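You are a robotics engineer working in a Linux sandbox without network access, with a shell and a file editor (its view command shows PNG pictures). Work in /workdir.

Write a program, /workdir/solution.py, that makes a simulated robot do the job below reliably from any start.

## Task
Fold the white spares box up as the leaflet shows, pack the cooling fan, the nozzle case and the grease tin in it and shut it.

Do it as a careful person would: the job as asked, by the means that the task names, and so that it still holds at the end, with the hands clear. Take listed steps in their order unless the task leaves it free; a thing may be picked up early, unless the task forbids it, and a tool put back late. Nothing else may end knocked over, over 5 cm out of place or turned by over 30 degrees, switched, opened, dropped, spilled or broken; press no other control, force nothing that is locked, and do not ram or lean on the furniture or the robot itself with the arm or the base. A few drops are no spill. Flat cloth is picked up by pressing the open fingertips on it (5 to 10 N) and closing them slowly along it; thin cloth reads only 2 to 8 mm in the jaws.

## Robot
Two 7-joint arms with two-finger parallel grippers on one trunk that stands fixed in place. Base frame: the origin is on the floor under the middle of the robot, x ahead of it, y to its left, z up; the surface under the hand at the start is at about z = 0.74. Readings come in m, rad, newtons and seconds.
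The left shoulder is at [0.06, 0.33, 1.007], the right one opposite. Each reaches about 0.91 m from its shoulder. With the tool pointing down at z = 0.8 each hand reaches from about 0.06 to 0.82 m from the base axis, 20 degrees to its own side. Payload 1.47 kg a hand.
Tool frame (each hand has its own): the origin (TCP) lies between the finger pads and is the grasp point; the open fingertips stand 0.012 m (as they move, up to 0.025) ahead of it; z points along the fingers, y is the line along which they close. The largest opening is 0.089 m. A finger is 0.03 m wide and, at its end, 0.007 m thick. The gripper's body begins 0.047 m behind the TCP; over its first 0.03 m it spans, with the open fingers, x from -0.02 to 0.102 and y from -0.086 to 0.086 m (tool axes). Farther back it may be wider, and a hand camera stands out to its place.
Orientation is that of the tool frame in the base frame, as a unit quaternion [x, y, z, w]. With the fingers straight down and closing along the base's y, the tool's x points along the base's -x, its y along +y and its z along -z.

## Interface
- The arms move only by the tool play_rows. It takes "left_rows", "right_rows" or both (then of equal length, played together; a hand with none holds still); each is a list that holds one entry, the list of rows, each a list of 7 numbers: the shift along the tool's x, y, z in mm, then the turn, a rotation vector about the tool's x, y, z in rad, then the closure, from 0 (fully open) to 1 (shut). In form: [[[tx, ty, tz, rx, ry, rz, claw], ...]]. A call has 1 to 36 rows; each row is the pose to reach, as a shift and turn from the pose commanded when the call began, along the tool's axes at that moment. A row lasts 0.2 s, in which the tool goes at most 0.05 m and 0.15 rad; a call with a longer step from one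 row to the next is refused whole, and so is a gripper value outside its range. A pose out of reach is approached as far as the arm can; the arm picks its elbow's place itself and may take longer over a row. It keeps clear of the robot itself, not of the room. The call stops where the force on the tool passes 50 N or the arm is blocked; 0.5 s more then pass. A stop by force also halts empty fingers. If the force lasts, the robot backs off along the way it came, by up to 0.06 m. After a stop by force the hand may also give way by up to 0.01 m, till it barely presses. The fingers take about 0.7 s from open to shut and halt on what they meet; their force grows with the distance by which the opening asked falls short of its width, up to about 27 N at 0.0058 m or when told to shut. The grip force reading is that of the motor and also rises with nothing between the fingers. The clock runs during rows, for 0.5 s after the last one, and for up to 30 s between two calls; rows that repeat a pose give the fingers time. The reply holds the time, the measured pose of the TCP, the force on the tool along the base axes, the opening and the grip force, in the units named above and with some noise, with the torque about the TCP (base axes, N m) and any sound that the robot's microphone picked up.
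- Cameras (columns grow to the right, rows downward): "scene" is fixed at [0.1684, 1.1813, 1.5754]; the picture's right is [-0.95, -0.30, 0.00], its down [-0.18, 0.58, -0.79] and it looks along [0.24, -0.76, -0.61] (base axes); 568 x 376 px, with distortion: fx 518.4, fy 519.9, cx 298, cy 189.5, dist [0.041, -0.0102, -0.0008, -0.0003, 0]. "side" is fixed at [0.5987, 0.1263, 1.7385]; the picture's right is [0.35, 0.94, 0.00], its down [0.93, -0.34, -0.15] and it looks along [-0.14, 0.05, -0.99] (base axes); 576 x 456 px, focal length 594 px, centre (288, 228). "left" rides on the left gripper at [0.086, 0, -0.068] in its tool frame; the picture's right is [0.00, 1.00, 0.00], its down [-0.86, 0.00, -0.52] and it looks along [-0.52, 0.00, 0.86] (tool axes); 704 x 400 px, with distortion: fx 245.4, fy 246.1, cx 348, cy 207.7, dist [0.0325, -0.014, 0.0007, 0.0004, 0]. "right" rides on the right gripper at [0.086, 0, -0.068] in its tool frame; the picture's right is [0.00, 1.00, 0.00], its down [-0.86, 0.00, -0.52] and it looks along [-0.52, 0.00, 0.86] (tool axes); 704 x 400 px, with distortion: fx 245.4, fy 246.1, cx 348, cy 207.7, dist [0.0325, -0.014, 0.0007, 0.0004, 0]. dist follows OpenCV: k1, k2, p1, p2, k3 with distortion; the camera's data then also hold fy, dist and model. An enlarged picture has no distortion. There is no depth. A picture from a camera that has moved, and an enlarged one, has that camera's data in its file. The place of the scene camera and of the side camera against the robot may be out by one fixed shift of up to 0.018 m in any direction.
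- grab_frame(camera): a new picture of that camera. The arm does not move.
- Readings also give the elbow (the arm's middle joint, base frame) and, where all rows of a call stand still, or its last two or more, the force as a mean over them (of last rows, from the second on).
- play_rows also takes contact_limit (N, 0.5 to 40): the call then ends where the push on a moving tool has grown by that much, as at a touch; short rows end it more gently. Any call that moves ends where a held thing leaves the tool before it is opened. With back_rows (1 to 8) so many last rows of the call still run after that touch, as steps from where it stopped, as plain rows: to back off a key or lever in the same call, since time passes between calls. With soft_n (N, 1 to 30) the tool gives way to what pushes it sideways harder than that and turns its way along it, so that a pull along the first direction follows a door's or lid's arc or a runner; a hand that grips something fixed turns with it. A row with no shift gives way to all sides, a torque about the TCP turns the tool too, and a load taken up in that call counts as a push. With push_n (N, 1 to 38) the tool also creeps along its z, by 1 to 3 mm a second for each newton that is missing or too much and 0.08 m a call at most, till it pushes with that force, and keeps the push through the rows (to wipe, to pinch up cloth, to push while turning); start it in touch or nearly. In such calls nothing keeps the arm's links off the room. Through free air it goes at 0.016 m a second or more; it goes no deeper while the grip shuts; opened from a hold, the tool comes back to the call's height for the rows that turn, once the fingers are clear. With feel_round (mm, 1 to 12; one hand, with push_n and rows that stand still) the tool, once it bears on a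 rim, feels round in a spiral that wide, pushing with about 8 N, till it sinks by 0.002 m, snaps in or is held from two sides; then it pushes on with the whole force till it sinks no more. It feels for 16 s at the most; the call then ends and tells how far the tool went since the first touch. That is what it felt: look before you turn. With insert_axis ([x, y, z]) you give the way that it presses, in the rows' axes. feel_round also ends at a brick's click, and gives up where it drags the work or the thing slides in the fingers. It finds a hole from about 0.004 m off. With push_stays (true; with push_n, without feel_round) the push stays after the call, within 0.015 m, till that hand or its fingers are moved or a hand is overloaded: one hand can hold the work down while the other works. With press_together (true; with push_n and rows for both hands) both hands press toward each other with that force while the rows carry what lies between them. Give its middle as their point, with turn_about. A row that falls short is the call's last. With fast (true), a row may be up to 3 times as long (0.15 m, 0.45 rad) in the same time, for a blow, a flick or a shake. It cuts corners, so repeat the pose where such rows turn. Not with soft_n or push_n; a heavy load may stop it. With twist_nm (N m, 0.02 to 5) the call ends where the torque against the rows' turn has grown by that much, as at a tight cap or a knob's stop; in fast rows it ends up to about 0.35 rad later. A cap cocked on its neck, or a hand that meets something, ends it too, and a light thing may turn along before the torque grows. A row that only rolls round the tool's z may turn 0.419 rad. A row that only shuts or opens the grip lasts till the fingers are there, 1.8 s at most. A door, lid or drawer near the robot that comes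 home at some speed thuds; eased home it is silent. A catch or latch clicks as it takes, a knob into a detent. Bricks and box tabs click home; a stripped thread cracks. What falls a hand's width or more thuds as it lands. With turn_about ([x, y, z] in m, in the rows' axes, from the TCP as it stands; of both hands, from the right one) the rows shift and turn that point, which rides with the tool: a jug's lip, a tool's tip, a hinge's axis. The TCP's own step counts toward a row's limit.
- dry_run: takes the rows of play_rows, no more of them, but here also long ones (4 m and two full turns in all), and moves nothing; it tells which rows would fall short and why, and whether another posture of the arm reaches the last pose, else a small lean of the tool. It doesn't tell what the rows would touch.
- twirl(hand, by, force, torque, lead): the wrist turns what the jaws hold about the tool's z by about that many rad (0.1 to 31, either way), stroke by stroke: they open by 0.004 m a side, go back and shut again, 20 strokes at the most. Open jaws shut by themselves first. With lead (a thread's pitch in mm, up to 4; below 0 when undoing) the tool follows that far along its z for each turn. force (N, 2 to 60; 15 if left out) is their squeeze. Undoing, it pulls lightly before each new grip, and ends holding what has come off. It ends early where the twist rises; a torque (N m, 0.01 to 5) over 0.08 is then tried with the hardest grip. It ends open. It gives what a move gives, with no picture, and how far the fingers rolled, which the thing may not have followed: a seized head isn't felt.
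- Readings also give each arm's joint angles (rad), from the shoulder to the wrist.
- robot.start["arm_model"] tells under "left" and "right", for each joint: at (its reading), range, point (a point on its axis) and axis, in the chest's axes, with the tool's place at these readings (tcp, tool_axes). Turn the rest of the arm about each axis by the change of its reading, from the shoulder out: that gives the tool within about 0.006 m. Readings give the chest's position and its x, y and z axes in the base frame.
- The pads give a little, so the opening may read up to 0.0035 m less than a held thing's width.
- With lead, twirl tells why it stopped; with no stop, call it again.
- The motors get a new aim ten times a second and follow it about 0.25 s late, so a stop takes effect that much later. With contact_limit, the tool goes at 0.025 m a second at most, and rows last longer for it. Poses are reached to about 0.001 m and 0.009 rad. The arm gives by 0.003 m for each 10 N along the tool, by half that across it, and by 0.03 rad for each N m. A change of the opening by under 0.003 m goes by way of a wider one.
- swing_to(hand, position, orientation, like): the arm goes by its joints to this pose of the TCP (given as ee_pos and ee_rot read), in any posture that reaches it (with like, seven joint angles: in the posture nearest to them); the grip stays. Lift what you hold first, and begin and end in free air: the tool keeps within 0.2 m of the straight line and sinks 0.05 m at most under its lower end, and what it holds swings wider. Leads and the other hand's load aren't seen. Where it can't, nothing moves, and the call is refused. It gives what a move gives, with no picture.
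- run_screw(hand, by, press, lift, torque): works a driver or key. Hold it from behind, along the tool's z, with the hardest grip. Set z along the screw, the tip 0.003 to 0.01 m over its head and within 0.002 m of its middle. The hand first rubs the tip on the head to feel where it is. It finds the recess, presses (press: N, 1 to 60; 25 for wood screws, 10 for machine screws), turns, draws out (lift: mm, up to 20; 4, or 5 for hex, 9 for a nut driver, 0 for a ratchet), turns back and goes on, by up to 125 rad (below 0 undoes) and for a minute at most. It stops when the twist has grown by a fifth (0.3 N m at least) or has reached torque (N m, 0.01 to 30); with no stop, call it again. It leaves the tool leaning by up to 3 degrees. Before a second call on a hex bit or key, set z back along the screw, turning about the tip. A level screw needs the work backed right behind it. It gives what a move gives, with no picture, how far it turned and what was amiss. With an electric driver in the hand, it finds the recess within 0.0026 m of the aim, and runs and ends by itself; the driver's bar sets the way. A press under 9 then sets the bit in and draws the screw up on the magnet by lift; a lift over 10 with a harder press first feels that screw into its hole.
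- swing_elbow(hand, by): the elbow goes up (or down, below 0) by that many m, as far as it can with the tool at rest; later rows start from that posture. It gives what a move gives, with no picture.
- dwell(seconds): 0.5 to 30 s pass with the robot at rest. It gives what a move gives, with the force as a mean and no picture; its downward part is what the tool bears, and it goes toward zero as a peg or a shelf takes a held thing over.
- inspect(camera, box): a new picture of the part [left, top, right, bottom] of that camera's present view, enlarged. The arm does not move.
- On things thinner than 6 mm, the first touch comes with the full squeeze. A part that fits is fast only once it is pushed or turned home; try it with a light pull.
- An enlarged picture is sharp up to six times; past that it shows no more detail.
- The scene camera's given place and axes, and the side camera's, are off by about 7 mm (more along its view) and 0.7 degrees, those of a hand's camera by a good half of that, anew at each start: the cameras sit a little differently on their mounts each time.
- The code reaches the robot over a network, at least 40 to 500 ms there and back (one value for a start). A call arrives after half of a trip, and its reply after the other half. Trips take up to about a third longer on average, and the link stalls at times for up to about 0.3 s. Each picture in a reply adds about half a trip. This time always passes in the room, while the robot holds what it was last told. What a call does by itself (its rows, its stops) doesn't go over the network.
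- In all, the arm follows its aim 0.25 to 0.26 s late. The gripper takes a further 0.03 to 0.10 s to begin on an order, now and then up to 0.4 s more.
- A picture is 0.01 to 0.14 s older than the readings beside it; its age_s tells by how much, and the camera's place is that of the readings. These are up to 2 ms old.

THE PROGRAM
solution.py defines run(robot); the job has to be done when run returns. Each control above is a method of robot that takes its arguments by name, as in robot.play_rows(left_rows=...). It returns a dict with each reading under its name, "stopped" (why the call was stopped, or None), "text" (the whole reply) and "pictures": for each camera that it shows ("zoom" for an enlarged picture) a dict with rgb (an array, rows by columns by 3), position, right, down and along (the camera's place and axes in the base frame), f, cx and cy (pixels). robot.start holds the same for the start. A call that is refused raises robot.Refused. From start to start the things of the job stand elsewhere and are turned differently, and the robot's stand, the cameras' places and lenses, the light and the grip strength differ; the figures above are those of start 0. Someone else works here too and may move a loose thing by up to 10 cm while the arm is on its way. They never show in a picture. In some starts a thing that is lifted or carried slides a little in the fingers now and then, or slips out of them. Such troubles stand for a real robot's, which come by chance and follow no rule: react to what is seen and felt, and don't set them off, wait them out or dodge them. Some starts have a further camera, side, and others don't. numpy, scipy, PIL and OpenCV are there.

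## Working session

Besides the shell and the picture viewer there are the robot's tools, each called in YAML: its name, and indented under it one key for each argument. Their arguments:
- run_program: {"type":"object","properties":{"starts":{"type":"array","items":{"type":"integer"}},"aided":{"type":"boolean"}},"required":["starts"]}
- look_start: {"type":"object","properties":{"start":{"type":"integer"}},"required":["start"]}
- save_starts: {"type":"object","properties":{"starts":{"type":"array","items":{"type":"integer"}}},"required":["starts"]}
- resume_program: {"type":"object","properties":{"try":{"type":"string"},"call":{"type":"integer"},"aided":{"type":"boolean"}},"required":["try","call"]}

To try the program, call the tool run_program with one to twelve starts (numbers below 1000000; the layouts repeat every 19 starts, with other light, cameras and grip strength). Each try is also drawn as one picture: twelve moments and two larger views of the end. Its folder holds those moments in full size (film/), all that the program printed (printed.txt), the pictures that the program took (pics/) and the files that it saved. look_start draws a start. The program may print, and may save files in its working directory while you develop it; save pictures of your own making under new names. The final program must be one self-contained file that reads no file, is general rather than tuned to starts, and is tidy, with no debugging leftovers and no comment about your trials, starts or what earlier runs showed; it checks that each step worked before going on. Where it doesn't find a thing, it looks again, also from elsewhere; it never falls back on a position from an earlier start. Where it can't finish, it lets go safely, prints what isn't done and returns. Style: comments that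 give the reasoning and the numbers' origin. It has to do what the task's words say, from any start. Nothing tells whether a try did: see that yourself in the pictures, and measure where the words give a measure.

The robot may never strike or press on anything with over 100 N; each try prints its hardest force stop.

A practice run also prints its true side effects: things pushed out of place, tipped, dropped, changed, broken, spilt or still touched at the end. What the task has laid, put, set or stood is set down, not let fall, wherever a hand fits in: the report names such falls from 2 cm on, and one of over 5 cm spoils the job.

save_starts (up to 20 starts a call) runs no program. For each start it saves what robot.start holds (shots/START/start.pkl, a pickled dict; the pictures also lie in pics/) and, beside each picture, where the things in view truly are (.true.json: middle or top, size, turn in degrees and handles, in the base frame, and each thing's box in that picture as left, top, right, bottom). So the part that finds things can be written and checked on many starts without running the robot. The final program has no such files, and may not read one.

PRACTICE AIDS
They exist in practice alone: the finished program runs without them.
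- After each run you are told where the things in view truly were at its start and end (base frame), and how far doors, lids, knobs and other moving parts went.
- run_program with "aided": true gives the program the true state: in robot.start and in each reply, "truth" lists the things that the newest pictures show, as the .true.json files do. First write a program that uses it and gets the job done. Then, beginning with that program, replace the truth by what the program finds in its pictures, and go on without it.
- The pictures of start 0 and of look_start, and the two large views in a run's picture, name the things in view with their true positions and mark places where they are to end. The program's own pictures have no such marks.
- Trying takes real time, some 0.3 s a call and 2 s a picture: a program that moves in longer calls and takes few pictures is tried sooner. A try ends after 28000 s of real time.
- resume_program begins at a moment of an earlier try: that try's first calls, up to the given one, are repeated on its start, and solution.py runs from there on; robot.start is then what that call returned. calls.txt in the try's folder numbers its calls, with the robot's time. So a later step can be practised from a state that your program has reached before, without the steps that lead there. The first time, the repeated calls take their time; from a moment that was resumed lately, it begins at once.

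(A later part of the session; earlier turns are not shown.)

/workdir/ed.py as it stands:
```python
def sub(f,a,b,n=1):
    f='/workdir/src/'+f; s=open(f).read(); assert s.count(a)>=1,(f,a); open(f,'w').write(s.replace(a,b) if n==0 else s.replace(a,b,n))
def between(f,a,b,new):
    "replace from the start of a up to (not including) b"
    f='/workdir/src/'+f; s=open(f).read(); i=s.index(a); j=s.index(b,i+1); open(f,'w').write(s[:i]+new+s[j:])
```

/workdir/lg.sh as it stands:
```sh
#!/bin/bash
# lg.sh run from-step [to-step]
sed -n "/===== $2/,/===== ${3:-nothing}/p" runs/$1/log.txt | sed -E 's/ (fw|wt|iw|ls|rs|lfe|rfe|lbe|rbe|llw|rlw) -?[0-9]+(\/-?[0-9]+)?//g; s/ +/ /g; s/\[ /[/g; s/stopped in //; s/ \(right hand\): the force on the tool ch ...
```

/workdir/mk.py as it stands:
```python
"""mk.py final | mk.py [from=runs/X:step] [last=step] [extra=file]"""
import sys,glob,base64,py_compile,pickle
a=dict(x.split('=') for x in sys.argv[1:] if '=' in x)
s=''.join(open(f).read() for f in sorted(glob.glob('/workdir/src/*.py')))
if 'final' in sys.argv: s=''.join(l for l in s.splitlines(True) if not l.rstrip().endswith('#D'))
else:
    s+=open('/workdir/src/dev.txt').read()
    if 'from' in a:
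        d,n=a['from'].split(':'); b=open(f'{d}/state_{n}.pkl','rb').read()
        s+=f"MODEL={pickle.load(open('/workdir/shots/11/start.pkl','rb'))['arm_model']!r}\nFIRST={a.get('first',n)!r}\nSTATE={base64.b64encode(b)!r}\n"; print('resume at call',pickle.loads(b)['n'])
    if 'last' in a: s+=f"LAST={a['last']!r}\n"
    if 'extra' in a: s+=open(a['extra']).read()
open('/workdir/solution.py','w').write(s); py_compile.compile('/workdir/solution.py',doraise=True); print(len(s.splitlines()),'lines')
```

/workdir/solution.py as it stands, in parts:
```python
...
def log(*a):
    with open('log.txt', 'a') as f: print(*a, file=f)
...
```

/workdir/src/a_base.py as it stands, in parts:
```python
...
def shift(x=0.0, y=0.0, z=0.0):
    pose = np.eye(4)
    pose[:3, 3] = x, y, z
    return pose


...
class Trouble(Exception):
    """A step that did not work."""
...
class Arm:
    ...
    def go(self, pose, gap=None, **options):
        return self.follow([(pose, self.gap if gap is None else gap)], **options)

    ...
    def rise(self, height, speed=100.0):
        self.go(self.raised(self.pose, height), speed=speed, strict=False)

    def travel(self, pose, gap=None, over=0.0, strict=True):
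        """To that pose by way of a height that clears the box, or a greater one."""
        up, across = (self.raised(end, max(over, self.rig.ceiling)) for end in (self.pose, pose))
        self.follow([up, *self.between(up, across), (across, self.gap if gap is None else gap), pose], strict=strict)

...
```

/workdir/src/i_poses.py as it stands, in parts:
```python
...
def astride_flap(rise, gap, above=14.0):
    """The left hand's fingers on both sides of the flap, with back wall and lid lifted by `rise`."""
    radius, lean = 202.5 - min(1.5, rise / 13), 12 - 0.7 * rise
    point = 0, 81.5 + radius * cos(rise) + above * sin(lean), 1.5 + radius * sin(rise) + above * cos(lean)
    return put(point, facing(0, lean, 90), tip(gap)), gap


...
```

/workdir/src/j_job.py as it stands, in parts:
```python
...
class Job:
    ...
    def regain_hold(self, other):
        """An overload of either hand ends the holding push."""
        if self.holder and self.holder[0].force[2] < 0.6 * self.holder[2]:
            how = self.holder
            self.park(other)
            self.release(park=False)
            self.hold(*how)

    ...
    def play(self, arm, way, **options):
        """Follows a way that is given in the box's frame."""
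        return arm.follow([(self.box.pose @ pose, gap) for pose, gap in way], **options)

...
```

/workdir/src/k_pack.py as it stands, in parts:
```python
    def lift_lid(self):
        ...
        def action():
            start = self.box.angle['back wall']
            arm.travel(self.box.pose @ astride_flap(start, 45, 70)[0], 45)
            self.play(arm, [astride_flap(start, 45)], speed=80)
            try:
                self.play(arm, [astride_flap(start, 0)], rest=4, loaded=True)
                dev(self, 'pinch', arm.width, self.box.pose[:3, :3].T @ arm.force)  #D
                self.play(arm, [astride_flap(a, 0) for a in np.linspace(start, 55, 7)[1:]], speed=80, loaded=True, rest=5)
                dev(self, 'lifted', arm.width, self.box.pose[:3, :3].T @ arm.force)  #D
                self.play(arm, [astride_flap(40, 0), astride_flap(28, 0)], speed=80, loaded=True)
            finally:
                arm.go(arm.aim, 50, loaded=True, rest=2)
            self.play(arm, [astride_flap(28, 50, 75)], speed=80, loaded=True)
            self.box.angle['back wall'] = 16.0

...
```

```bash
cd /workdir && cat src/i_poses.py; sed -n '/^24[0-4] /p;/^25[89] /p;/^26[0-3] /p;/^27[7-9] /p;/^28[01] /p' runs/063_start49/joints.txt | cut -c1-250; grep -n -A3 -B8 "beside" runs/063_start49/printed.txt | head -5; ./lg.sh 063_start49 pack shut | cut -c1-200
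```

```text
# ---------------------------------------------------------------------------------------------
# Hand poses, in the frame of the box or of one of its creases
# ---------------------------------------------------------------------------------------------
SHUT_TIP = np.array([(x, s * half, 25 - back) for x in (-15, 15) for s in (-1, 1)
                     for half, back in ((6, 0), (12.5, 10), (12.5, 22))])


def holding(arm, y, z=CARD, x=0.0):
    """Shut fingers on the card, the wrist leaning to the arm's own side, out of the other's way."""
    return put((x, y, z), facing(0, 30, 90 * arm.sign), tip())


def touching(point, normal, attitude):
    """The shut fingers against the face of a card whose middle plane passes `point`, but off the table."""
    thickness = np.max(-(apply(attitude, SHUT_TIP) - apply(attitude, tip())) @ normal)
    point = point + (CARD / 2 + thickness) * normal
    return put((*point[:2], max(point[2], 4.5)), attitude, tip())


class Crease:
    """A panel that one open finger raises from the table and folds over with its pad. The frame lies
    under the crease, x toward the panel's parent. `side` (1 or -1) is where along y the camera is."""

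    def __init__(self, name, side, y=0.0, width=None):
        self.side = side
        self.frame = shift(y=y) @ PANELS[name].frame
        self.width = width or PANELS[name].width

    def attitude(self, back, roll=0.0, skew=0.0):
        return turn('z', self.side * skew) @ turn('y', -back) @ turn('x', -self.side * roll) @ facing(90 * self.side)

    def edge(self, angle):
        """The lower corner of the free edge, with the panel up by `angle`."""
        return vec(-self.width * cos(angle) - 1.5 * sin(angle), 0, 1.5 + self.width * sin(angle) - 1.5 * cos(angle))

    def pad(self, point, back, gap, finger=1):
        """The outer finger's (1) or the inner finger's (-1) pad tip at `point`, the wrist leaning back."""
        return self.frame @ put(point, self.attitude(back), tip(gap, -finger * self.side)), gap

    def corner(self, x, z, back=5.0, roll=-2.0, skew=3.0):
        """The outer fingertip's leading corner at (x, z); as given it is the lowest and touches first."""
        return self.frame @ put((x, -15 * self.side, z), self.attitude(back, roll, skew), tip(OPEN, -self.side, -15))

    def landing(self, z=0.0):
        return self.corner(-self.width - 7, z)

    def arc(self, start, end):
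        """The pad 9 below the free edge, from one angle to another. The fingers narrow as the panel
        comes over, so that the inner one stays off the holding hand."""
        way = []
        for angle in np.linspace(start, end, int(abs(end - start) / 8) + 2):
            slope = max(angle, 78)
            way.append(self.pad(self.edge(angle) - 9 * vec(-cos(slope), 0, sin(slope)),
                                np.interp(angle, [110, 150], [12, -3]), np.interp(angle, [60, 110], [OPEN, 30])))
        return way


CREASES = {'front wall': Crease('front wall', -1, width=103.5), 'lid flap': Crease('lid flap', 1),
           **{f'{side} side': Crease(f'{side} side', -s, 25) for s, side in SIDES.items()},
           **{f'{side} lid wing': Crease(f'{side} lid wing', -s, 33) for s, side in SIDES.items()}}


def on_ear(s, e, stand, angle):
    """Shut fingers on the outer face of the ear at corner (s, e), 36 from its crease and 9 above the
    floor's, where the push hardly bends the side that carries it. `stand` is that side's angle."""
    up, inward, out = vec(s * cos(stand), 0, sin(stand)), vec(-s * sin(stand), 0, cos(stand)), vec(0, e, 0)
    point = vec(s * 91.5, e * 78.5, 1.5) + 9 * up + 36 * (out * cos(angle) + inward * sin(angle))
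    return touching(point, out * sin(angle) - inward * cos(angle), facing(90 * e))


def on_side(s, angle):
    """Shut fingers on the outer face of a standing side, 35 up from its crease."""
    return touching(vec(s * (91.5 + 35 * cos(angle)), -45, 1.5 + 35 * sin(angle)),
                    vec(s * sin(angle), 0, -cos(angle)), facing(-90, 15, -90))


def behind_lid(y, z, lean, gap=0.0):
    """The left hand leaning back from the lid, the tip of its front finger at (y, z)."""
    return put((0, y, z), facing(0, lean, 90), tip(gap, 1)), gap


def before_flap(y, z, lean=20.0):
    """The right hand leaning back from the front wall, the far edge of its shut tips at (y, z)."""
    return put((0, y, z), facing(-90, lean, -90), tip(0, 0, -15)), 0.0


def round_back_wall(angle, lean, gap=0.0):
    """On the lid's outer face, 180 from the back wall's crease, with both up by `angle`."""
    return behind_lid(81.5 + 180 * cos(angle), 1.5 + 180 * sin(angle), lean, gap)


def astride_flap(rise, gap, above=14.0):
    """The left hand's fingers on both sides of the flap, with back wall and lid lifted by `rise`."""
    radius, lean = 202.5 - min(1.5, rise / 13), 12 - 0.7 * rise
    point = 0, 81.5 + radius * cos(rise) + above * sin(lean), 1.5 + radius * sin(rise) + above * cos(lean)
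    return put(point, facing(0, lean, 90), tip(gap)), gap


def on_lid(gape, radius=86.0):
    """The left hand's front finger on the lid, which is `gape` short of shut; the other is behind the box."""
    return behind_lid(81.5 - radius * cos(gape) + 3 * sin(gape), 51 + radius * sin(gape) + 3 * cos(gape),
                      np.interp(gape, [24, 75], [27, 40]), OPEN)


def on_flap(gape, bend):
    """The right hand on the flap of that lid, 28 below its crease, with the flap bent by `bend`."""
    slope = bend - gape
    return before_flap(81.5 - 153 * cos(gape) - 28 * cos(slope) - 1.5 * sin(slope),
                       51 + 153 * sin(gape) - 28 * sin(slope) + 1.5 * cos(slope))


def gripping(name, x, y, camera, z, lean=0.0, toward=0.0):
    """Fingers on both sides of a spare at (x, y), their tips at that z, or higher if they lean."""
    return put((x, y, z + 25 * sin(lean)), facing(camera, lean, toward), tip(SPARES[name][1]))


def finger_points(gap):
    """Points all round both fingers near their tips, in the tool frame."""
    return np.array([(x, s * (gap / 2 + out), tip_z(gap)) for x in (-15, 0, 15) for s in (-1, 1) for out in (0, 12)])


def off_tray(points):
    """How far the points (box frame) are from the folded tray's walls, and from the lid behind it."""
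    x, y = abs(points[..., 0]), points[..., 1]
    return np.max([x - 93, -83 - y, y - 300, np.minimum(89 - x, 73 - abs(y))], 0)


# ---------------------------------------------------------------------------------------------
# Where the box should stand
# ---------------------------------------------------------------------------------------------


def tray_poses(left, right):
    """The outermost poses of folding the tray: (arm, pose, gap, whether the fingers need the table)."""
    return [(right, holding(right, -55), 0, True), (left, holding(left, 35), 0, True),
            (right, CREASES['front wall'].landing(), OPEN, True),
            *((left, CREASES[f'{side} side'].landing(), OPEN, True) for side in SIDES.values()),
            *((arm, on_ear(s, arm.sign, 88, -35), 0, False) for s in SIDES for arm in (left, right))]


def lid_poses(left, right):
    """The same for folding the lid, packing and shutting."""
    return [(right, holding(right, 170), 0, True), (left, *behind_lid(330, 30, 45), False),
            (right, *before_flap(-40, 56, 0), False), (right, shift(40, 33, 96) @ facing(90), 60, False),
            *((left, CREASES[name].landing(), OPEN, True) for name in ('left lid wing', 'right lid wing', 'lid flap'))]


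class Stage:
    """Judges places for the box. An ease of 0 is just possible, and 1 is comfortable."""

    def __init__(self, box, room, spares):
        self.place, self.room, self.spares = box.place, room, spares
        self.outline = np.vstack([apply(inv(box.pose) @ pose, PANELS[name].marks[::8, :3])
                                  for name, pose in box.poses().items()])

    @staticmethod
    def at(spots, yaw, points):
        return apply(turn('z', yaw), points) + np.c_[spots, np.full(len(spots), TABLE)][:, None]

    def clearance(self, spots, yaw):
        outline = self.at(spots, yaw, self.outline)
        return np.array([self.room.off_leaflet(outline).min(1), off_spares(self.spares, outline).min(1)])

    def ease(self, poses, spots, yaw):
        ease = [*(self.clearance(spots, yaw) - 8) / 15]
        for arm, pose, gap, lands in poses:
            hand = self.at(spots, yaw, apply(pose, hand_points(gap)))
            stretch, roll = arm.posture(self.at(spots, yaw, [pose[:3, 3]])[:, 0], turn('z', yaw) @ pose)
            longest = 600 if lands and not gap else 630  # pinning the card down takes a less stretched arm
            ease += [(longest - stretch) / 50, (stretch - 150) / 60, (180 - abs(roll)) / 20,
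                     (self.room.off_leaflet(hand).min(1) - 8) / 20, (off_spares(self.spares, hand[:, :4]).min(1) - 10) / 15]
            if lands:
                ease.append((self.room.on_table(hand[:, :4]).min(1) - 5) / 15)
        return np.array(ease)

    def cost(self, poses, later, spots, yaw):
        """Grows as an ease falls short of 1, and steeply near 0. The later poses count less, since
        the box can be moved again for them."""
        ease = self.ease(poses, spots, yaw)
        cost = np.sum(np.clip(1 - ease, 0, None) ** 2 + 30 * np.clip(0.25 - ease, 0, None) ** 2, 0) + 0.3 * (yaw / 27) ** 2
        return cost + 0.3 * np.sum(np.clip(1 - self.ease(later, spots, yaw), 0, 1.5) ** 2, 0)

    def grip(self, arm, y):
        """Where across the card, at that y, the hand presses to slide it: over the table and in reach."""
        def ease(pose):
            pose = Box(self.place).pose @ pose
            return min(45, self.room.on_table(pose[:3, 3]), arm.to_spare(pose[:3, 3], pose)[0])

        return arm, max((put((x, y, CARD), facing(0), tip()) for x in (0, -45, 45)), key=ease)

    def way_is_free(self, goal, grips):
        """Whether sliding straight there takes the box no nearer to anything than 6 mm, or than it is."""
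        least = np.minimum(self.clearance(self.place[None, :2], self.place[2]) - 2, 6)
        for *spot, yaw in np.linspace(self.place, goal, 12)[1:]:
            if np.any(self.clearance([spot], yaw) < least):
                return False
            for arm, pose in grips:
                point = self.at([spot], yaw, [pose[:3, 3]])[0, 0]
                if min(arm.to_spare(point, turn('z', yaw) @ pose)[0], self.room.on_table(point) - 20) < 0:
                    return False
        return True

    def better(self, poses, later, grips):
        """The easiest place that has a free way, or None if no place is much easier than the present one."""
        limit = self.cost(poses, later, self.place[None, :2], self.place[2])[0] - 0.6
        if limit < 0.3:
            return None
        spots, places = grid((450, 130), 200, 8, 0)[:, 12:-12, :2].reshape(-1, 2), []
        for yaw in np.arange(-27.0, 28, 3):
            free = spots[self.clearance(spots, yaw).min(0) > 6]
            cost = self.cost(poses, later, free, yaw) + np.linalg.norm(free - self.place[:2], axis=1) / 1000
            places += [(c, *spot, yaw) for c, spot in zip(cost, free) if c < limit]
        return next((vec(*place) for _, *place in sorted(places)[:600] if self.way_is_free(place, grips)), None)
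240 t664.1 play_ L [423 335 834] [ 130    8 -136  147   25   43  -27] [  86  307 1303] R [409  42 765] [ 37  23   9 130  75  17 -25] [ 183 -227 1259] F (0, 0, -1) (0, 0, 16)
241 t665.5 play_ L [421 321 776] [ 129   -6 -132  150   17   28  -21] [ 130  355 1295] R [409  42 765] [ 37  23   9 130  75  17 -25] [ 183 -227 1259] F (2, 0, 1) (0, 0, 17)
242 t666.6 play_ L [422 322 778] [ 128   -5 -132  150   18   29  -21] [ 126  353 1295] R [409  42 766] [ 37  22   9 130  75  17 -25] [ 185 -228 1259] F (0, 1, 1) (0, -1, 2)
243 t668.2 play_ L [422 322 778] [ 128   -5 -132  150   18   29  -21] [ 126  353 1295] R [409  42 766] [ 37  22   9 130  75  17 -25] [ 185 -228 1259] F (0, 0, 0) (-1, -1, 2)
244 t670.5 play_ L [421 321 852] [ 127   13 -131  147   30   48  -29] [  71  283 1300] R [409  42 766] [ 37  22   9 130  75  17 -25] [ 185 -228 1259] F (-1, 0, 0) (0, 0, 3)
259 t699.4 play_ L [422 335 831] [ 133    6 -139  147   25   43  -27] [  88  308 1304] R [408  44 765] [ 35  23  11 130  72  17 -22] [ 188 -230 1255] F (0, 0, 1) (0, 0, 16)
260 t700.8 play_ L [423 323 778] [ 132   -5 -136  150   18   29  -22] [ 133  351 1299] R [408  44 765] [ 35  23  11 129  73  17 -22] [ 188 -230 1255] F (0, 0, 0) (0, -1, 16)
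261 t702.0 play_ L [423 324 781] [ 132   -4 -135  150   18   30  -22] [ 127  351 1294] R [408  44 766] [ 35  23  11 130  72  17 -22] [ 184 -232 1257] F (1, 0, 0) (-1, 0, 2)
262 t703.6 play_ L [422 324 780] [ 132   -4 -135  150   18   30  -22] [ 131  350 1296] R [408  44 766] [ 35  23  11 130  72  17 -22] [ 184 -232 1257] F (-1, 0, 0) (0, -1, 3)
263 t705.6 play_ L [424 325 850] [ 129   11 -134  146   28   47  -28] [  75  292 1303] R [408  44 766] [ 35  23  11 130  72  17 -22] [ 184 -232 1257] F (0, 1, 1) (0, 0, 3)
278 t733.3 play_ L [423 338 832] [ 132    7 -138  147   25   43  -28] [  89  309 1303] R [411  47 765] [ 32  24  14 129  72  16 -23] [ 193 -232 1255] F (0, 1, -1) (1, -2, 17)
279 t734.8 play_ L [425 325 777] [ 131   -6 -135  149   16   29  -21] [ 131  354 1295] R [411  47 765] [ 32  24  14 129  72  16 -23] [ 193 -232 1255] F (0, 1, 1) (0, -1, 16)
280 t736.4 play_ L [424 326 780] [ 131   -5 -135  149   17   30  -21] [ 130  353 1295] R [412  47 765] [ 32  24  14 129  72  16 -23] [ 193 -233 1252] F (0, 0, 1) (0, 1, 16)
281 t741.6 play_ L [420 215 940] [ 136   22 -110  130   -5   67   23] [  29  232 1287] R [411  48 765] [ 32  24  14 129  72  16 -23] [ 193 -233 1252] F (1, 2, 2) (0, -1, 16)
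1-Trying again, as the left hand was stopped in row 3 (right hand): the force on the tool passed its limit at 50 N (the readings are from after the stop); the commanded pose is now the measured one.
2-Trying again, as the left hand was stopped in row 3 (right hand): the force on the tool passed its limit at 50 N (the readings are from after the stop); the commanded pose is now the measured one.
3:Trying again, as a finger came down on something beside the nozzle case.
4-The box is folded, packed and shut.
===== pack call 297 t 806.3 [2.1 0.7 -2.8 2.2 0.2 1.6 -0.8] [0.6 0.3 0.2 2.3 1.1 0.3 -0.2]
300 t814 look right -120 0 168/202 [410.4 32.4 -2.4] bw 42 lf 65
 spares gt [619.6 -156.7 180. ] | unseen []
 spares cf [446.4 -220.9 126.9] | unseen []
307 t831 gripped cooling fan 50.6 [0.3 0.8 -0.4] 
308 t835 over cooling fan 50.6 [0.5 0.2 -0.4] 
 STOP row 10 touch
310 t839 set down 8.0 50.6 [-0.3 -0.6 0.5] 
315 t852 look right -120 0 159/194 [410.4 32.3 -2.4] bw 41 lf 65
 spares cf [451. 8.2 87. ] gt [619.6 -156.8 180. ] | unseen []
 spares nc [314.2 -221.4 65.2] | unseen []
 STOP row 7 touch
326 t881 look right -120 0 154/197 [410.5 32.4 -2.4] bw 41 lf 65
 spares cf [451.3 8.2 86.2] gt [620.4 -156.7 180. ] | unseen []
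 spares nc [375.6 -218.2 68.2] | unseen []
333 t904 look right -120 0 158/192 [410.4 32.3 -2.4] bw 40 lf 65
 spares cf [451.5 8.1 86.8] gt [620.4 -156.8 180. ] | unseen []
 spares nc [375.2 -217.7 68.2] | unseen []
340 t922 gripped nozzle case 46.0 [1.3 0.5 -0.2] 
341 t925 over nozzle case 46.0 [-0.8 0. 0. ] 
 STOP row 10 touch
343 t929 set down 8.97 46.0 [0.3 -0.5 0.7] 
348 t943 look right -120 0 160/195 [410.3 32.6 -2.4] bw 41 lf 65
 spares nc [370.7 39.5 87. ] cf [450.8 8.5 87. ] gt [620.2 -156.5 180. ] | unseen []
 spares gt [620.9 -157.2 90. ] | unseen []
355 t959 gripped grease tin 45.0 [0.2 0.2 0.4] 
356 t964 over grease tin 45.0 [0.3 0. 0.5] 
 STOP row 10 touch
358 t968 set down 6.69 45.0 [-0.1 0.3 0.3] 
363 t982 look right -120 0 160/195 [410.1 32.4 -2.4] bw 41 lf 65
 spares nc [370.4 39. 87.3] | unseen []
===== shut call 363 t 981.8 [2.1 0.7 -2.8 2.2 0.2 1.6 -0.8] [2.3 0.6 -2. 2.1 0.6 1.3 1.8]
```

```bash
cd /workdir && cat > x_q.py <<'EOF'
def lift_lid(self):
    arm = self.left
    for k, (dy, dz) in enumerate([(0, 0), (0, 0), (-3, 0), (3, 0), (0, -3), (-6, 0), (6, 0), (0, 2), (-2, -2)]):
        for mode in ('fast', 'slow')[::1 if k % 2 else -1]:
            P = lambda gap, above=14.0: (shift(0, dy, dz) @ astride_flap(0, gap, above)[0], gap)
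            arm.travel(self.box.pose @ P(45, 70)[0], 45)
            self.play(arm, [P(45)], speed=80)
            try:
                if mode == 'fast': self.play(arm, [P(0)], rest=4, loaded=True)
                else: self.play(arm, [P(g) for g in (36, 28, 22, 17, 13, 9.5, 6.3, 3.1, 0)], rest=3, loaded=True)
                log('OK  ', mode, dy, dz, arm.width, self.right.force, self.rig.last.get('right_mean force'), arm.force)
            except Trouble as why:
                log('STOP', mode, dy, dz, why)
            arm.go(arm.aim, 50, loaded=True, rest=2)
            arm.rise(110, speed=50)
            self.regain_hold(arm)
    raise Trouble('test over')
Job.lift_lid = lift_lid
EOF
python mk.py from=runs/063_start49:raise_back first=raise_back last=raise_back extra=x_q.py
```

```text
resume at call 230
1771 lines
```

resume_program:
  try: "063_start49"
  call: 230

```text
start 49: the program ran to its end; ended at 904 s after 115 calls; force stops 1, the hardest at 50 N; side effects: none; picture: runs/064_start49/film.png
truly, at the start (base frame, m): white spares box middle [0.421, 0.008, 0.741], turned 1.0 degrees; cooling fan middle [0.449, -0.218, 0.75], turned 128.0 degrees; white spares box inside top [0.421, 0.01, 0.743], turned 1.0 degrees; nozzle case middle [0.314, -0.221, 0.75], turned -115.0 degrees; grease tin middle [0.62, -0.157, 0.75], turned -40.0 degrees; leaflet middle [0.703, 0.144, 0.873], turned -89.0 degrees; white spares box right back ear middle [0.536, 0.115, 0.741], turned to 0.0 degrees (shut 90.0, open 0.0); white spares box right side middle [0.538, 0.009, 0.741], turned to 0.0 degrees (shut 90.0, open 0.0); white spares box back wall middle [0.42, 0.114, 0.741], turned to -0.0 degrees (shut 90.0, open 0.0); white spares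 box right lid wing middle [0.525, 0.22, 0.741], turned to 0.0 degrees (shut 90.0, open 0.0); white spares box lid middle [0.419, 0.215, 0.741], turned to 0.0 degrees (shut 90.0, open 0.0); white spares box right front ear middle [0.539, -0.098, 0.741], turned to -0.0 degrees (shut 90.0, open 0.0); white spares box front wall middle [0.423, -0.098, 0.741], turned to -0.0 degrees (shut 90.0, open 0.0); white spares box inner wall middle [0.423, -0.153, 0.741], turned to 0.0 degrees (shut 90.0, open 0.0); white spares box left back ear middle [0.304, 0.113, 0.741], turned to 0.0 degrees (shut 90.0, open 0.0); white spares box left side middle [0.305, 0.007, 0.741], turned to 0.0 degrees (shut 90.0, open 0.0)
truly, at the end (base frame, m): white spares box middle [0.409, 0.034, 0.741], turned -2.0 degrees; cooling fan middle [0.449, -0.218, 0.75], turned 128.0 degrees; white spares box inside top [0.409, 0.036, 0.743], turned -2.0 degrees; nozzle case middle [0.314, -0.221, 0.75], turned -115.0 degrees; grease tin middle [0.62, -0.157, 0.75], turned -40.0 degrees; white spares box lid flap middle [0.421, 0.326, 0.76], turned to 66.1 degrees (shut 90.0, open 0.0); white spares box left lid wing middle [0.333, 0.248, 0.76], turned to 96.7 degrees (shut 90.0, open 0.0); white spares box lid middle [0.417, 0.241, 0.741], turned to -0.0 degrees (shut 90.0, open 0.0); white spares box right lid wing middle [0.501, 0.241, 0.76], turned to 100.9 degrees (shut 90.0, open 0.0)
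truly, parts that move: white spares box right back ear turns from 90 (shut) to 0 (open) degrees: 0 at the start, -24.5 to 163.4 on the way, 96.6 at the end; white spares box right side turns from 90 (shut) to 0 (open) degrees: 0 at the start, 0 to 144.9 on the way, 89.2 at the end; white spares box back wall turns from 90 (shut) to 0 (open) degrees: -0 at the start, -0.1 to 0.6 on the way, 0 at the end; white spares box right lid wing turns from 90 (shut) to 0 (open) degrees: 0 at the start, 0 to 168.3 on the way, 100.9 at the end; white spares box lid turns from 90 (shut) to 0 (open) degrees: 0 at the start, -0.3 to 0.4 on the way, -0 at the end; white spares box right front ear turns from 90 (shut) to 0 (open) degrees: -0 at the start, -24.5 to 167.1 on the way, 89.6 at the end; white spares box front wall turns from 90 (shut) to 0 (open) degrees: -0 at the start, -0 to 91.1 on the way, 89.4 at the end; white spares box inner wall turns from 90 (shut) to 0 (open) degrees: 0 at the start, 0 to 109.7 on the way, 89.5 at the end
Stopped, as test over. Not done: raising the back wall.
```

```bash
cd /workdir && grep -E "^(OK|STOP)" runs/064_start49/log.txt | cut -c1-150
```

```text
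OK   slow 0 0 3.3 [ 0.3 -0.7 15.1] [0.65, -0.44, 15.31] [ 1.5 -3.  -0.5]
OK   fast 0 0 3.0 [ 0.   0.4 15.7] [0.48, -0.16, 15.34] [ 1.1 -1.2 -0.3]
OK   fast 0 0 3.1 [ 0.4  0.3 15.2] [0.22, 0.0, 15.38] [1.3 0.9 0.2]
OK   slow 0 0 2.9 [ 0.2 -0.3 16. ] [0.22, 0.05, 15.37] [0.3 1.1 0.9]
OK   slow -3 0 3.3 [ 0.4 -0.7 16.1] [-0.12, -0.54, 15.98] [0.1 4.2 0.4]
OK   fast -3 0 2.8 [ 0.3  0.4 15.3] [-0.16, -0.36, 15.6] [ 0.4  4.8 -0.1]
STOP fast 3 0 the left hand was stopped in row 3 (right hand): the force on the tool passed its limit at 50 N (the readings are from after the stop); 
OK   slow 3 0 4.0 [ 0.3  1.5 16.6] [0.25, 1.86, 17.03] [ 0.6 -4.4  0.3]
OK   slow 0 -3 3.1 [-0.5  2.  17.6] [0.27, 2.07, 17.01] [-0.6 -5.   0.2]
OK   fast 0 -3 3.2 [ 1.   2.7 15. ] [0.3, 1.76, 15.34] [ 0.9 -0.7  0.3]
OK   fast -6 0 3.2 [ 0.  -0.2 15.5] [0.01, -0.01, 16.72] [ 0.1  6.1 -1.1]
OK   slow -6 0 3.3 [-0.3  0.  16.5] [0.0, -0.18, 16.05] [-0.9  3.2 -0.1]
OK   slow 6 0 7.2 [-1.4 -0.2 15.8] [-0.27, -0.41, 16.57] [-0.3 -5.7  4.3]
OK   fast 6 0 3.2 [-0.1  1.9 15.1] [0.42, 1.07, 15.63] [-0.4 -8.3  2.5]
OK   fast 0 2 2.4 [ 1.   1.  15.9] [0.04, 0.85, 15.94] [ 1.   2.9 -0.4]
OK   slow 0 2 3.3 [ 0.2  0.8 15.3] [-0.12, 0.9, 15.53] [ 0.   2.4 -0.9]
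OK   slow -2 -2 2.9 [-0.3  0.3 15.9] [-0.37, 0.35, 16.02] [-0.3  2.5 -0.8]
OK   fast -2 -2 3.3 [-0.1 -0.6 16.2] [-0.15, 0.25, 16.04] [-1.4  2.4 -0.8]
```

```bash
cd /workdir && grep -h " pinch" runs/05[67]*/log.txt runs/063*/log.txt | cut -d' ' -f3- | cut -c1-36 | paste - - -; grep -h "passed its limit" runs/05[2-7]*/printed.txt | cut -c1-90 | sort | uniq -c
```

```text
pinch 2.9 [-0.5 -2.7  1.6] lf=78	pinch 2.9 [-2.2  0.8  0.5] lf=78	pinch 2.9 [-1.5 -2.4  2.7] lf=78
pinch 3.2 [ 1.6 -2.4  0.8] lf=78	pinch 3.2 [ 1.1 -4.4  0.2] lf=77	pinch 3.2 [-1.   0.2  0.3] lf=78
pinch 2.9 [-1.9  1.6 -0.8] lf=78	pinch 2.8 [ 0.6 -0.   2.8] lf=78	pinch 3.3 [-1.2 -2.8  0.2] 
pinch 3.1 [-1.3 -2.4 -0.6] 	pinch 3.1 [-2.   1.4 -0.7] 	pinch 2.8 [ 1.3 -2.7  0.5] 
pinch 2.7 [-1.1  1.7 -0.9] 	pinch 3.2 [ 0.3 -2.3  2.8] 	pinch 3.1 [0.4 3.  0.1] 
pinch 2.8 [ 2.   0.2 -0.1] 	pinch 2.8 [ 1.3 -0.2  0.2] 	pinch 3.2 [-1.9 -2.7 -0.3] 
pinch 3.3 [-0.5  3.3  0.3] 	pinch 2.8 [ 0.3 -0.1  1. ] 	pinch 3.3 [ 0.7 -2.8  1.3] 
pinch 2.8 [-1.5  0.9 -1.3] 	pinch 2.7 [0.9 2.1 0.6] 	pinch 2.9 [ 0.5 -0.4  1.1] 
pinch 3.1 [-0.7  2.9  0.2] 	pinch 2.9 [1.5 2.2 0. ] 	pinch 3.0 [0.2 0.  0.6] 
pinch 2.6 [0.3 1.1 0.5] 	pinch 2.8 [0.5 1.2 1. ] 	pinch 2.9 [-0.5  3.5  0.8] 
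      1 Stopped, as the left hand was stopped in row 17 (right hand): the force on the tool passed
      1 Trying again more lightly, as the right hand was stopped in row 6 (right hand): the force 
      2 Trying again, as the left hand was stopped in row 3 (right hand): the force on the tool pa
      1 Trying again, as the left hand was stopped in row 4 (left hand): the force on the tool pas
      1 Trying again, as the right hand was stopped in row 4 (right hand): the force on the tool p
```

```bash
cd /workdir && cat > e1.py <<'EOF'
from ed import *
sub('k_pack.py', '''                self.play(arm, [astride_flap(start, 0)], rest=4, loaded=True)
''', '''                # Fingers that snap shut would jerk the card under the holding hand.
                self.play(arm, [astride_flap(start, gap) for gap in (36, 28, *np.linspace(21, 0, 7))], rest=4, loaded=True)
''')
EOF
python e1.py && cat mk.py && python mk.py final && python -m pyflakes solution.py 2>&1 | head; awk 'length>130' solution.py | wc -l; awk 'length>120' solution.py | wc -l; grep -n "dev\|#D\|log(" solution.py; cat src/b_box.py
```

```text
"""mk.py final | mk.py [from=runs/X:step] [last=step] [extra=file]"""
import sys,glob,base64,py_compile,pickle
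a=dict(x.split('=') for x in sys.argv[1:] if '=' in x)
s=''.join(open(f).read() for f in sorted(glob.glob('/workdir/src/*.py')))
if 'final' in sys.argv: s=''.join(l for l in s.splitlines(True) if not l.rstrip().endswith('#D'))
else:
    s+=open('/workdir/src/dev.txt').read()
    if 'from' in a:
        d,n=a['from'].split(':'); b=open(f'{d}/state_{n}.pkl','rb').read()
        s+=f"MODEL={pickle.load(open('/workdir/shots/11/start.pkl','rb'))['arm_model']!r}\nFIRST={a.get('first',n)!r}\nSTATE={base64.b64encode(b)!r}\n"; print('resume at call',pickle.loads(b)['n'])
    if 'last' in a: s+=f"LAST={a['last']!r}\n"
    if 'extra' in a: s+=open(a['extra']).read()
open('/workdir/solution.py','w').write(s); py_compile.compile('/workdir/solution.py',doraise=True); print(len(s.splitlines()),'lines')
1666 lines
python3.13: No module named pyflakes
3
26
393:# Seeing. Card and table are about equally bright, but log(blue / red), here "blueness", is 0.43
414:        red, green, blue = np.log(cv2.GaussianBlur(rgb, (0, 0), 0.7) + 2).transpose(2, 0, 1)


# ---------------------------------------------------------------------------------------------
# The box. Its frame lies on the table under the middle of its floor: y runs from the front wall
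# to the lid, x to the right as seen from the front. Sizes are measured from enlarged pictures.
# ---------------------------------------------------------------------------------------------
TABLE = 740.0
CARD = 3.0
SIDES = {-1: 'left', 1: 'right'}
ENDS = {-1: 'front', 1: 'back'}


class Panel:
    """A convex piece of the flat blank. It leaves its parent at `hinge`, in the direction `out`."""

    def __init__(self, parent, hinge, out, corners):
        self.parent = parent
        self.frame = shift(*hinge) @ turn('z', out + 180)  # y along the crease, x toward the parent
        self.unframe = inv(shift(z=CARD / 2) @ self.frame)
        self.corners = cv2.convexHull(np.array(corners, np.float32))[:, 0].astype(float)
        self.width = -apply(inv(self.frame), np.c_[self.corners, 0 * self.corners[:, 0]])[:, 0].min()
        planes, marks = [(0, 0, 1, -CARD), (0, 0, -1, 0)], []
        for a, b in zip(self.corners, np.roll(self.corners, -1, 0)):
            length = np.linalg.norm(b - a)
            along = (b - a) / length
            normal = vec(along[1], -along[0])
            planes.append((*normal, 0, -normal @ a))
            marks += [(*a + s * along, z, *normal, 0) for s in np.arange(2.5, length - 2, 4) for z in (0, CARD)]
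        self.planes = np.array(planes, float)  # the two white faces, then the cut edges
        self.marks = np.array(marks)           # points round both faces, with their outward normals

    def bend(self, angle):
        return shift(z=CARD / 2) @ self.frame @ turn('y', angle) @ self.unframe


def make_panels():
    def across(*half):
        return [(s * x, y) for x, y in half for s in SIDES]

    panels = {
        'floor': Panel(None, (0, 0), 0, across((91.5, -81.5), (91.5, 81.5))),
        'front wall': Panel('floor', (0, -81.5), -90, across((93.5, -81.5), (93.5, -131))),
        'wall top': Panel('front wall', (0, -131), -90, across((93.5, -129.5), (93.5, -139))),  # with both bends
        'inner wall': Panel('wall top', (0, -137.5), -90, across((89.2, -137.5), (86.5, -185))),
        'back wall': Panel('floor', (0, 81.5), 90, across((91.7, 81.5), (91.7, 131))),
        'lid': Panel('back wall', (0, 131), 90, across((88.2, 131), (88.2, 284))),
        'lid flap': Panel('lid', (0, 284), 90, across((83, 284), (71.5, 325.5)))}
    for s, side in SIDES.items():
        def mirrored(*corners):
            return [(s * x, y) for x, y in corners]

        panels[f'{side} side'] = Panel('floor', (s * 91.5, 0), 90 - 90 * s, mirrored(
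            (91.5, -78.5), (141, -78.5), (141, 78.5), (91.5, 78.5)))
        panels[f'{side} lid wing'] = Panel('lid', (s * 88.2, 207), 90 - 90 * s, mirrored(
            (88.2, 135.5), (104.5, 145.5), (119.5, 163), (128.7, 182), (128.7, 262), (88.2, 277.5)))
        panels[f'{side} tab'] = Panel('inner wall', (s * 51, -185), -90, mirrored(
            (34, -185), (68, -185), (66, -188), (36, -188)))
        for e, end in ENDS.items():
            far = e * 137 - 1.5
            panels[f'{side} {end} ear'] = Panel(f'{side} side', (s * 116, e * 78.5), 90 * e, mirrored(
                (94.5, e * 78.5), (139.2, e * 78.5), (139.2, far - e * 20), (129.2, far), (94.5, far)))
    return panels


PANELS = make_panels()


class Box:
    """Where the box stands (x, y, yaw) and how far each panel is folded up from its parent."""

    def __init__(self, place, angle=None):
        self.place = vec(*place)
        self.angle = dict(angle or dict.fromkeys(PANELS, 0.0))

    @property
    def pose(self):
        return shift(*self.place[:2], TABLE) @ turn('z', self.place[2])

    def poses(self):
        """For each panel, what takes its points from the flat blank to the base frame."""
        poses = {None: self.pose}
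        for name, panel in PANELS.items():
            angle = self.angle[name]
            poses[name] = poses[panel.parent] @ panel.bend(angle) if angle else poses[panel.parent]
        del poses[None]
        return poses

    def cast(self, origin, rays):
        """For each ray, the number of the panel whose white face it meets first, else -1. An outer
        face that stands over the table is lit by it and looks brown as well."""
        nearest, white = np.full(len(rays), np.inf), np.full(len(rays), -1)
        for number, (name, pose) in enumerate(self.poses().items()):
            planes = PANELS[name].planes @ inv(pose)
            rate = rays @ planes[:, :3].T + 1e-12
            cross = -(planes[:, :3] @ origin + planes[:, 3]) / rate
            entry = np.where(rate < 0, cross, -np.inf)
            first = entry.max(1)
            hit = (first > 0) & (first < nearest) & (first < np.where(rate > 0, cross, np.inf).min(1))
            nearest[hit] = first[hit]
            faces = 2 if pose[2, 2] < -0.6 or 'ear' in name or 'inner' in name else 1
            white[hit] = np.where(entry[hit].argmax(1) < faces, number, -1)
        return white
```

```bash
cd /workdir && ls v | head -50; ls; python - <<'EOF'
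import ast,re
s=open('solution.py').read();t=ast.parse(s)
defs=set()
for n in ast.walk(t):
    if isinstance(n,(ast.FunctionDef,ast.ClassDef)): defs.add(n.name)
    if isinstance(n,(ast.Import,ast.ImportFrom)): defs|={a.asname or a.name for a in n.names}
for n in t.body:
    if isinstance(n,ast.Assign):
        for x in n.targets: defs.add(x.id)
for d in sorted(defs):
    if len(re.findall(r'\b'+d+r'\b',s))<2: print('unused',d)
for f in ast.walk(t):
    if isinstance(f,ast.FunctionDef):
        st={n.id for n in ast.walk(f) if isinstance(n,ast.Name) and isinstance(n.ctx,ast.Store)}|{a.arg for a in f.args.args}
        ld={n.id for n in ast.walk(f) if isinstance(n,ast.Name) and isinstance(n.ctx,ast.Load)}
        u=st-ld-{'_','self'}
        if u: print(f.name,u)
for i,l in enumerate(s.splitlines(),1):
    if len(l)>120: print(i,len(l),l.strip()[:70])
EOF
```

```text
a.png
b.png
res.pkl
rooms.pkl
s0.png
side0.png
side1.png
t25.txt
__pycache__
e1.py
ed.py
kin.py
lg.sh
lib.py
lib0.py
lib1.py
mk.py
mk.sh
mont.py
old
ov.py
pics
pv.py
runs
shots
solution.py
src
start0
t1.py
t10.py
t11.py
t12.py
t13.py
t14.py
t15.py
t16.py
t17.py
t18.py
t19.py
t2.py
t20.py
t21.py
t22.py
t23.py
t24.py
t25.py
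t26.py
t27.py
t3.py
t4.py
t5.py
t6.py
t7.py
t8.py
t9.py
truth_dump.py
v
x_drag.txt
x_drop.py
x_p.py
x_q.py
x_stage.py
unused minimize
183 121 if 'left the tool' in stopped:  # also said of card that brushed both 
226 123 for angle, at, point, axis in zip(angles, model['at'], np.array(model[
234 121 return np.r_[error[:3, 3] / 200, Rotation.from_matrix(error[:3, :3]).a
237 124 bearing, roll = -self.sign * np.degrees(np.arctan2(out[1], out[0])), -
493 121 pixel, ahead, beyond = (view.project(apply(poses[name], marks[:, :3] +
497 126 found.append(np.c_[np.full(len(marks), number), near, marks[:, :3], pi
501 121 white, brown = (box.cast(view.pose[:3, 3], view.rays(pixel + d * norma
606 131 self.leaflet = strongest_step(points, hidden & (apply(inv(near), point
673 125 mask = (tints(view, points)[list(SPARES).index(name)] > 0) & (room.on_
859 124 (self.room.off_leaflet(hand).min(1) - 8) / 20, (off_spares(self.spares
868 123 cost = np.sum(np.clip(1 - ease, 0, None) ** 2 + 30 * np.clip(0.25 - ea
1037 122 for (arm, pose), way in zip(grips, ways):  # a finger that is only the
1042 123 rows = {key: rows for arm, _ in grips for key, rows in arm.rows([(step
1087 123 arm.go(shift(*excess * 0.65) @ arm.aim, speed=20, rest=3, loaded=True,
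1134 125 arm.travel(self.box.pose @ crease.pad((-crease.width - 9, 0, max(4, cr
1154 143 self.box.angle.update({name: (0.56 if wait else 0.5) * end}, **dict.fr
1167 125 stand, start = min(self.box.angle[side], 90) - 3, self.box.angle[name]
1211 125 way = [crease.pad(crease.edge(a) * 100 / crease.width - 11 * vec(-cos(
1254 123 self.play(arm, [(lead(max(gap, 9.5) - 1.5, 4.5, 0, max(gap, 9.5))[0], 
1284 123 self.play(arm, [astride_flap(start, gap) for gap in (36, 28, *np.linsp
1285 122 self.play(arm, [astride_flap(a, 0) for a in np.linspace(start, 55, 7)[
1339 123 spots += [apply(self.box.pose, (0, -80, 280))] + [(x, y, HIGH) for y i
1405 122 self.room.off_leaflet(hand).min() / 20, 1 if body[:, 1].max() < 110 el
1509 127 behind = self.box.pose @ shift(y=70, z=25) @ round_back_wall(30, 55, O
1513 124 gently(left, [round_back_wall(a, np.interp(a, [40, 90], [55, 40]), OPE
1628 132 self.box.angle.update({'back wall': 88.0, 'lid': 91.0, 'lid flap': 89.
```

```bash
cd /workdir && ls runs/00[1-3]*/pics | head -40
```

```text
runs/002_start2/pics:
000_left.json
000_left.png
000_right.json
000_right.png
000_scene.json
000_scene.png
000_side.json
000_side.png
002_side.json
002_side.png
003_zoom.json
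003_zoom.png
004_zoom.json
004_zoom.png
005_zoom.json
005_zoom.png
006_zoom.json
006_zoom.png

runs/003_start2/pics:
000_left.json
000_left.png
000_right.json
000_right.png
000_scene.json
000_scene.png
000_side.json
000_side.png
002_left.json
002_left.png
003_zoom.json
003_zoom.png
004_zoom.json
004_zoom.png
005_zoom.json
005_zoom.png
006_zoom.json
006_zoom.png
007_zoom.json
```

```bash
cd /workdir && python - <<'EOF'
import cv2,glob,numpy as np
fs=sorted(glob.glob('runs/003_start2/pics/*zoom.png'))[:6]
ims=[cv2.imread(f) for f in fs];print([i.shape for i in ims])
ims=[cv2.resize(i,(520,340)) for i in ims]
while len(ims)<6: ims.append(ims[0]*0)
cv2.imwrite('v/a.png',np.vstack([np.hstack(ims[:3]),np.hstack(ims[3:])]))
EOF
```

```text
[(397, 704, 3), (397, 704, 3), (397, 704, 3), (397, 704, 3), (397, 704, 3)]
```

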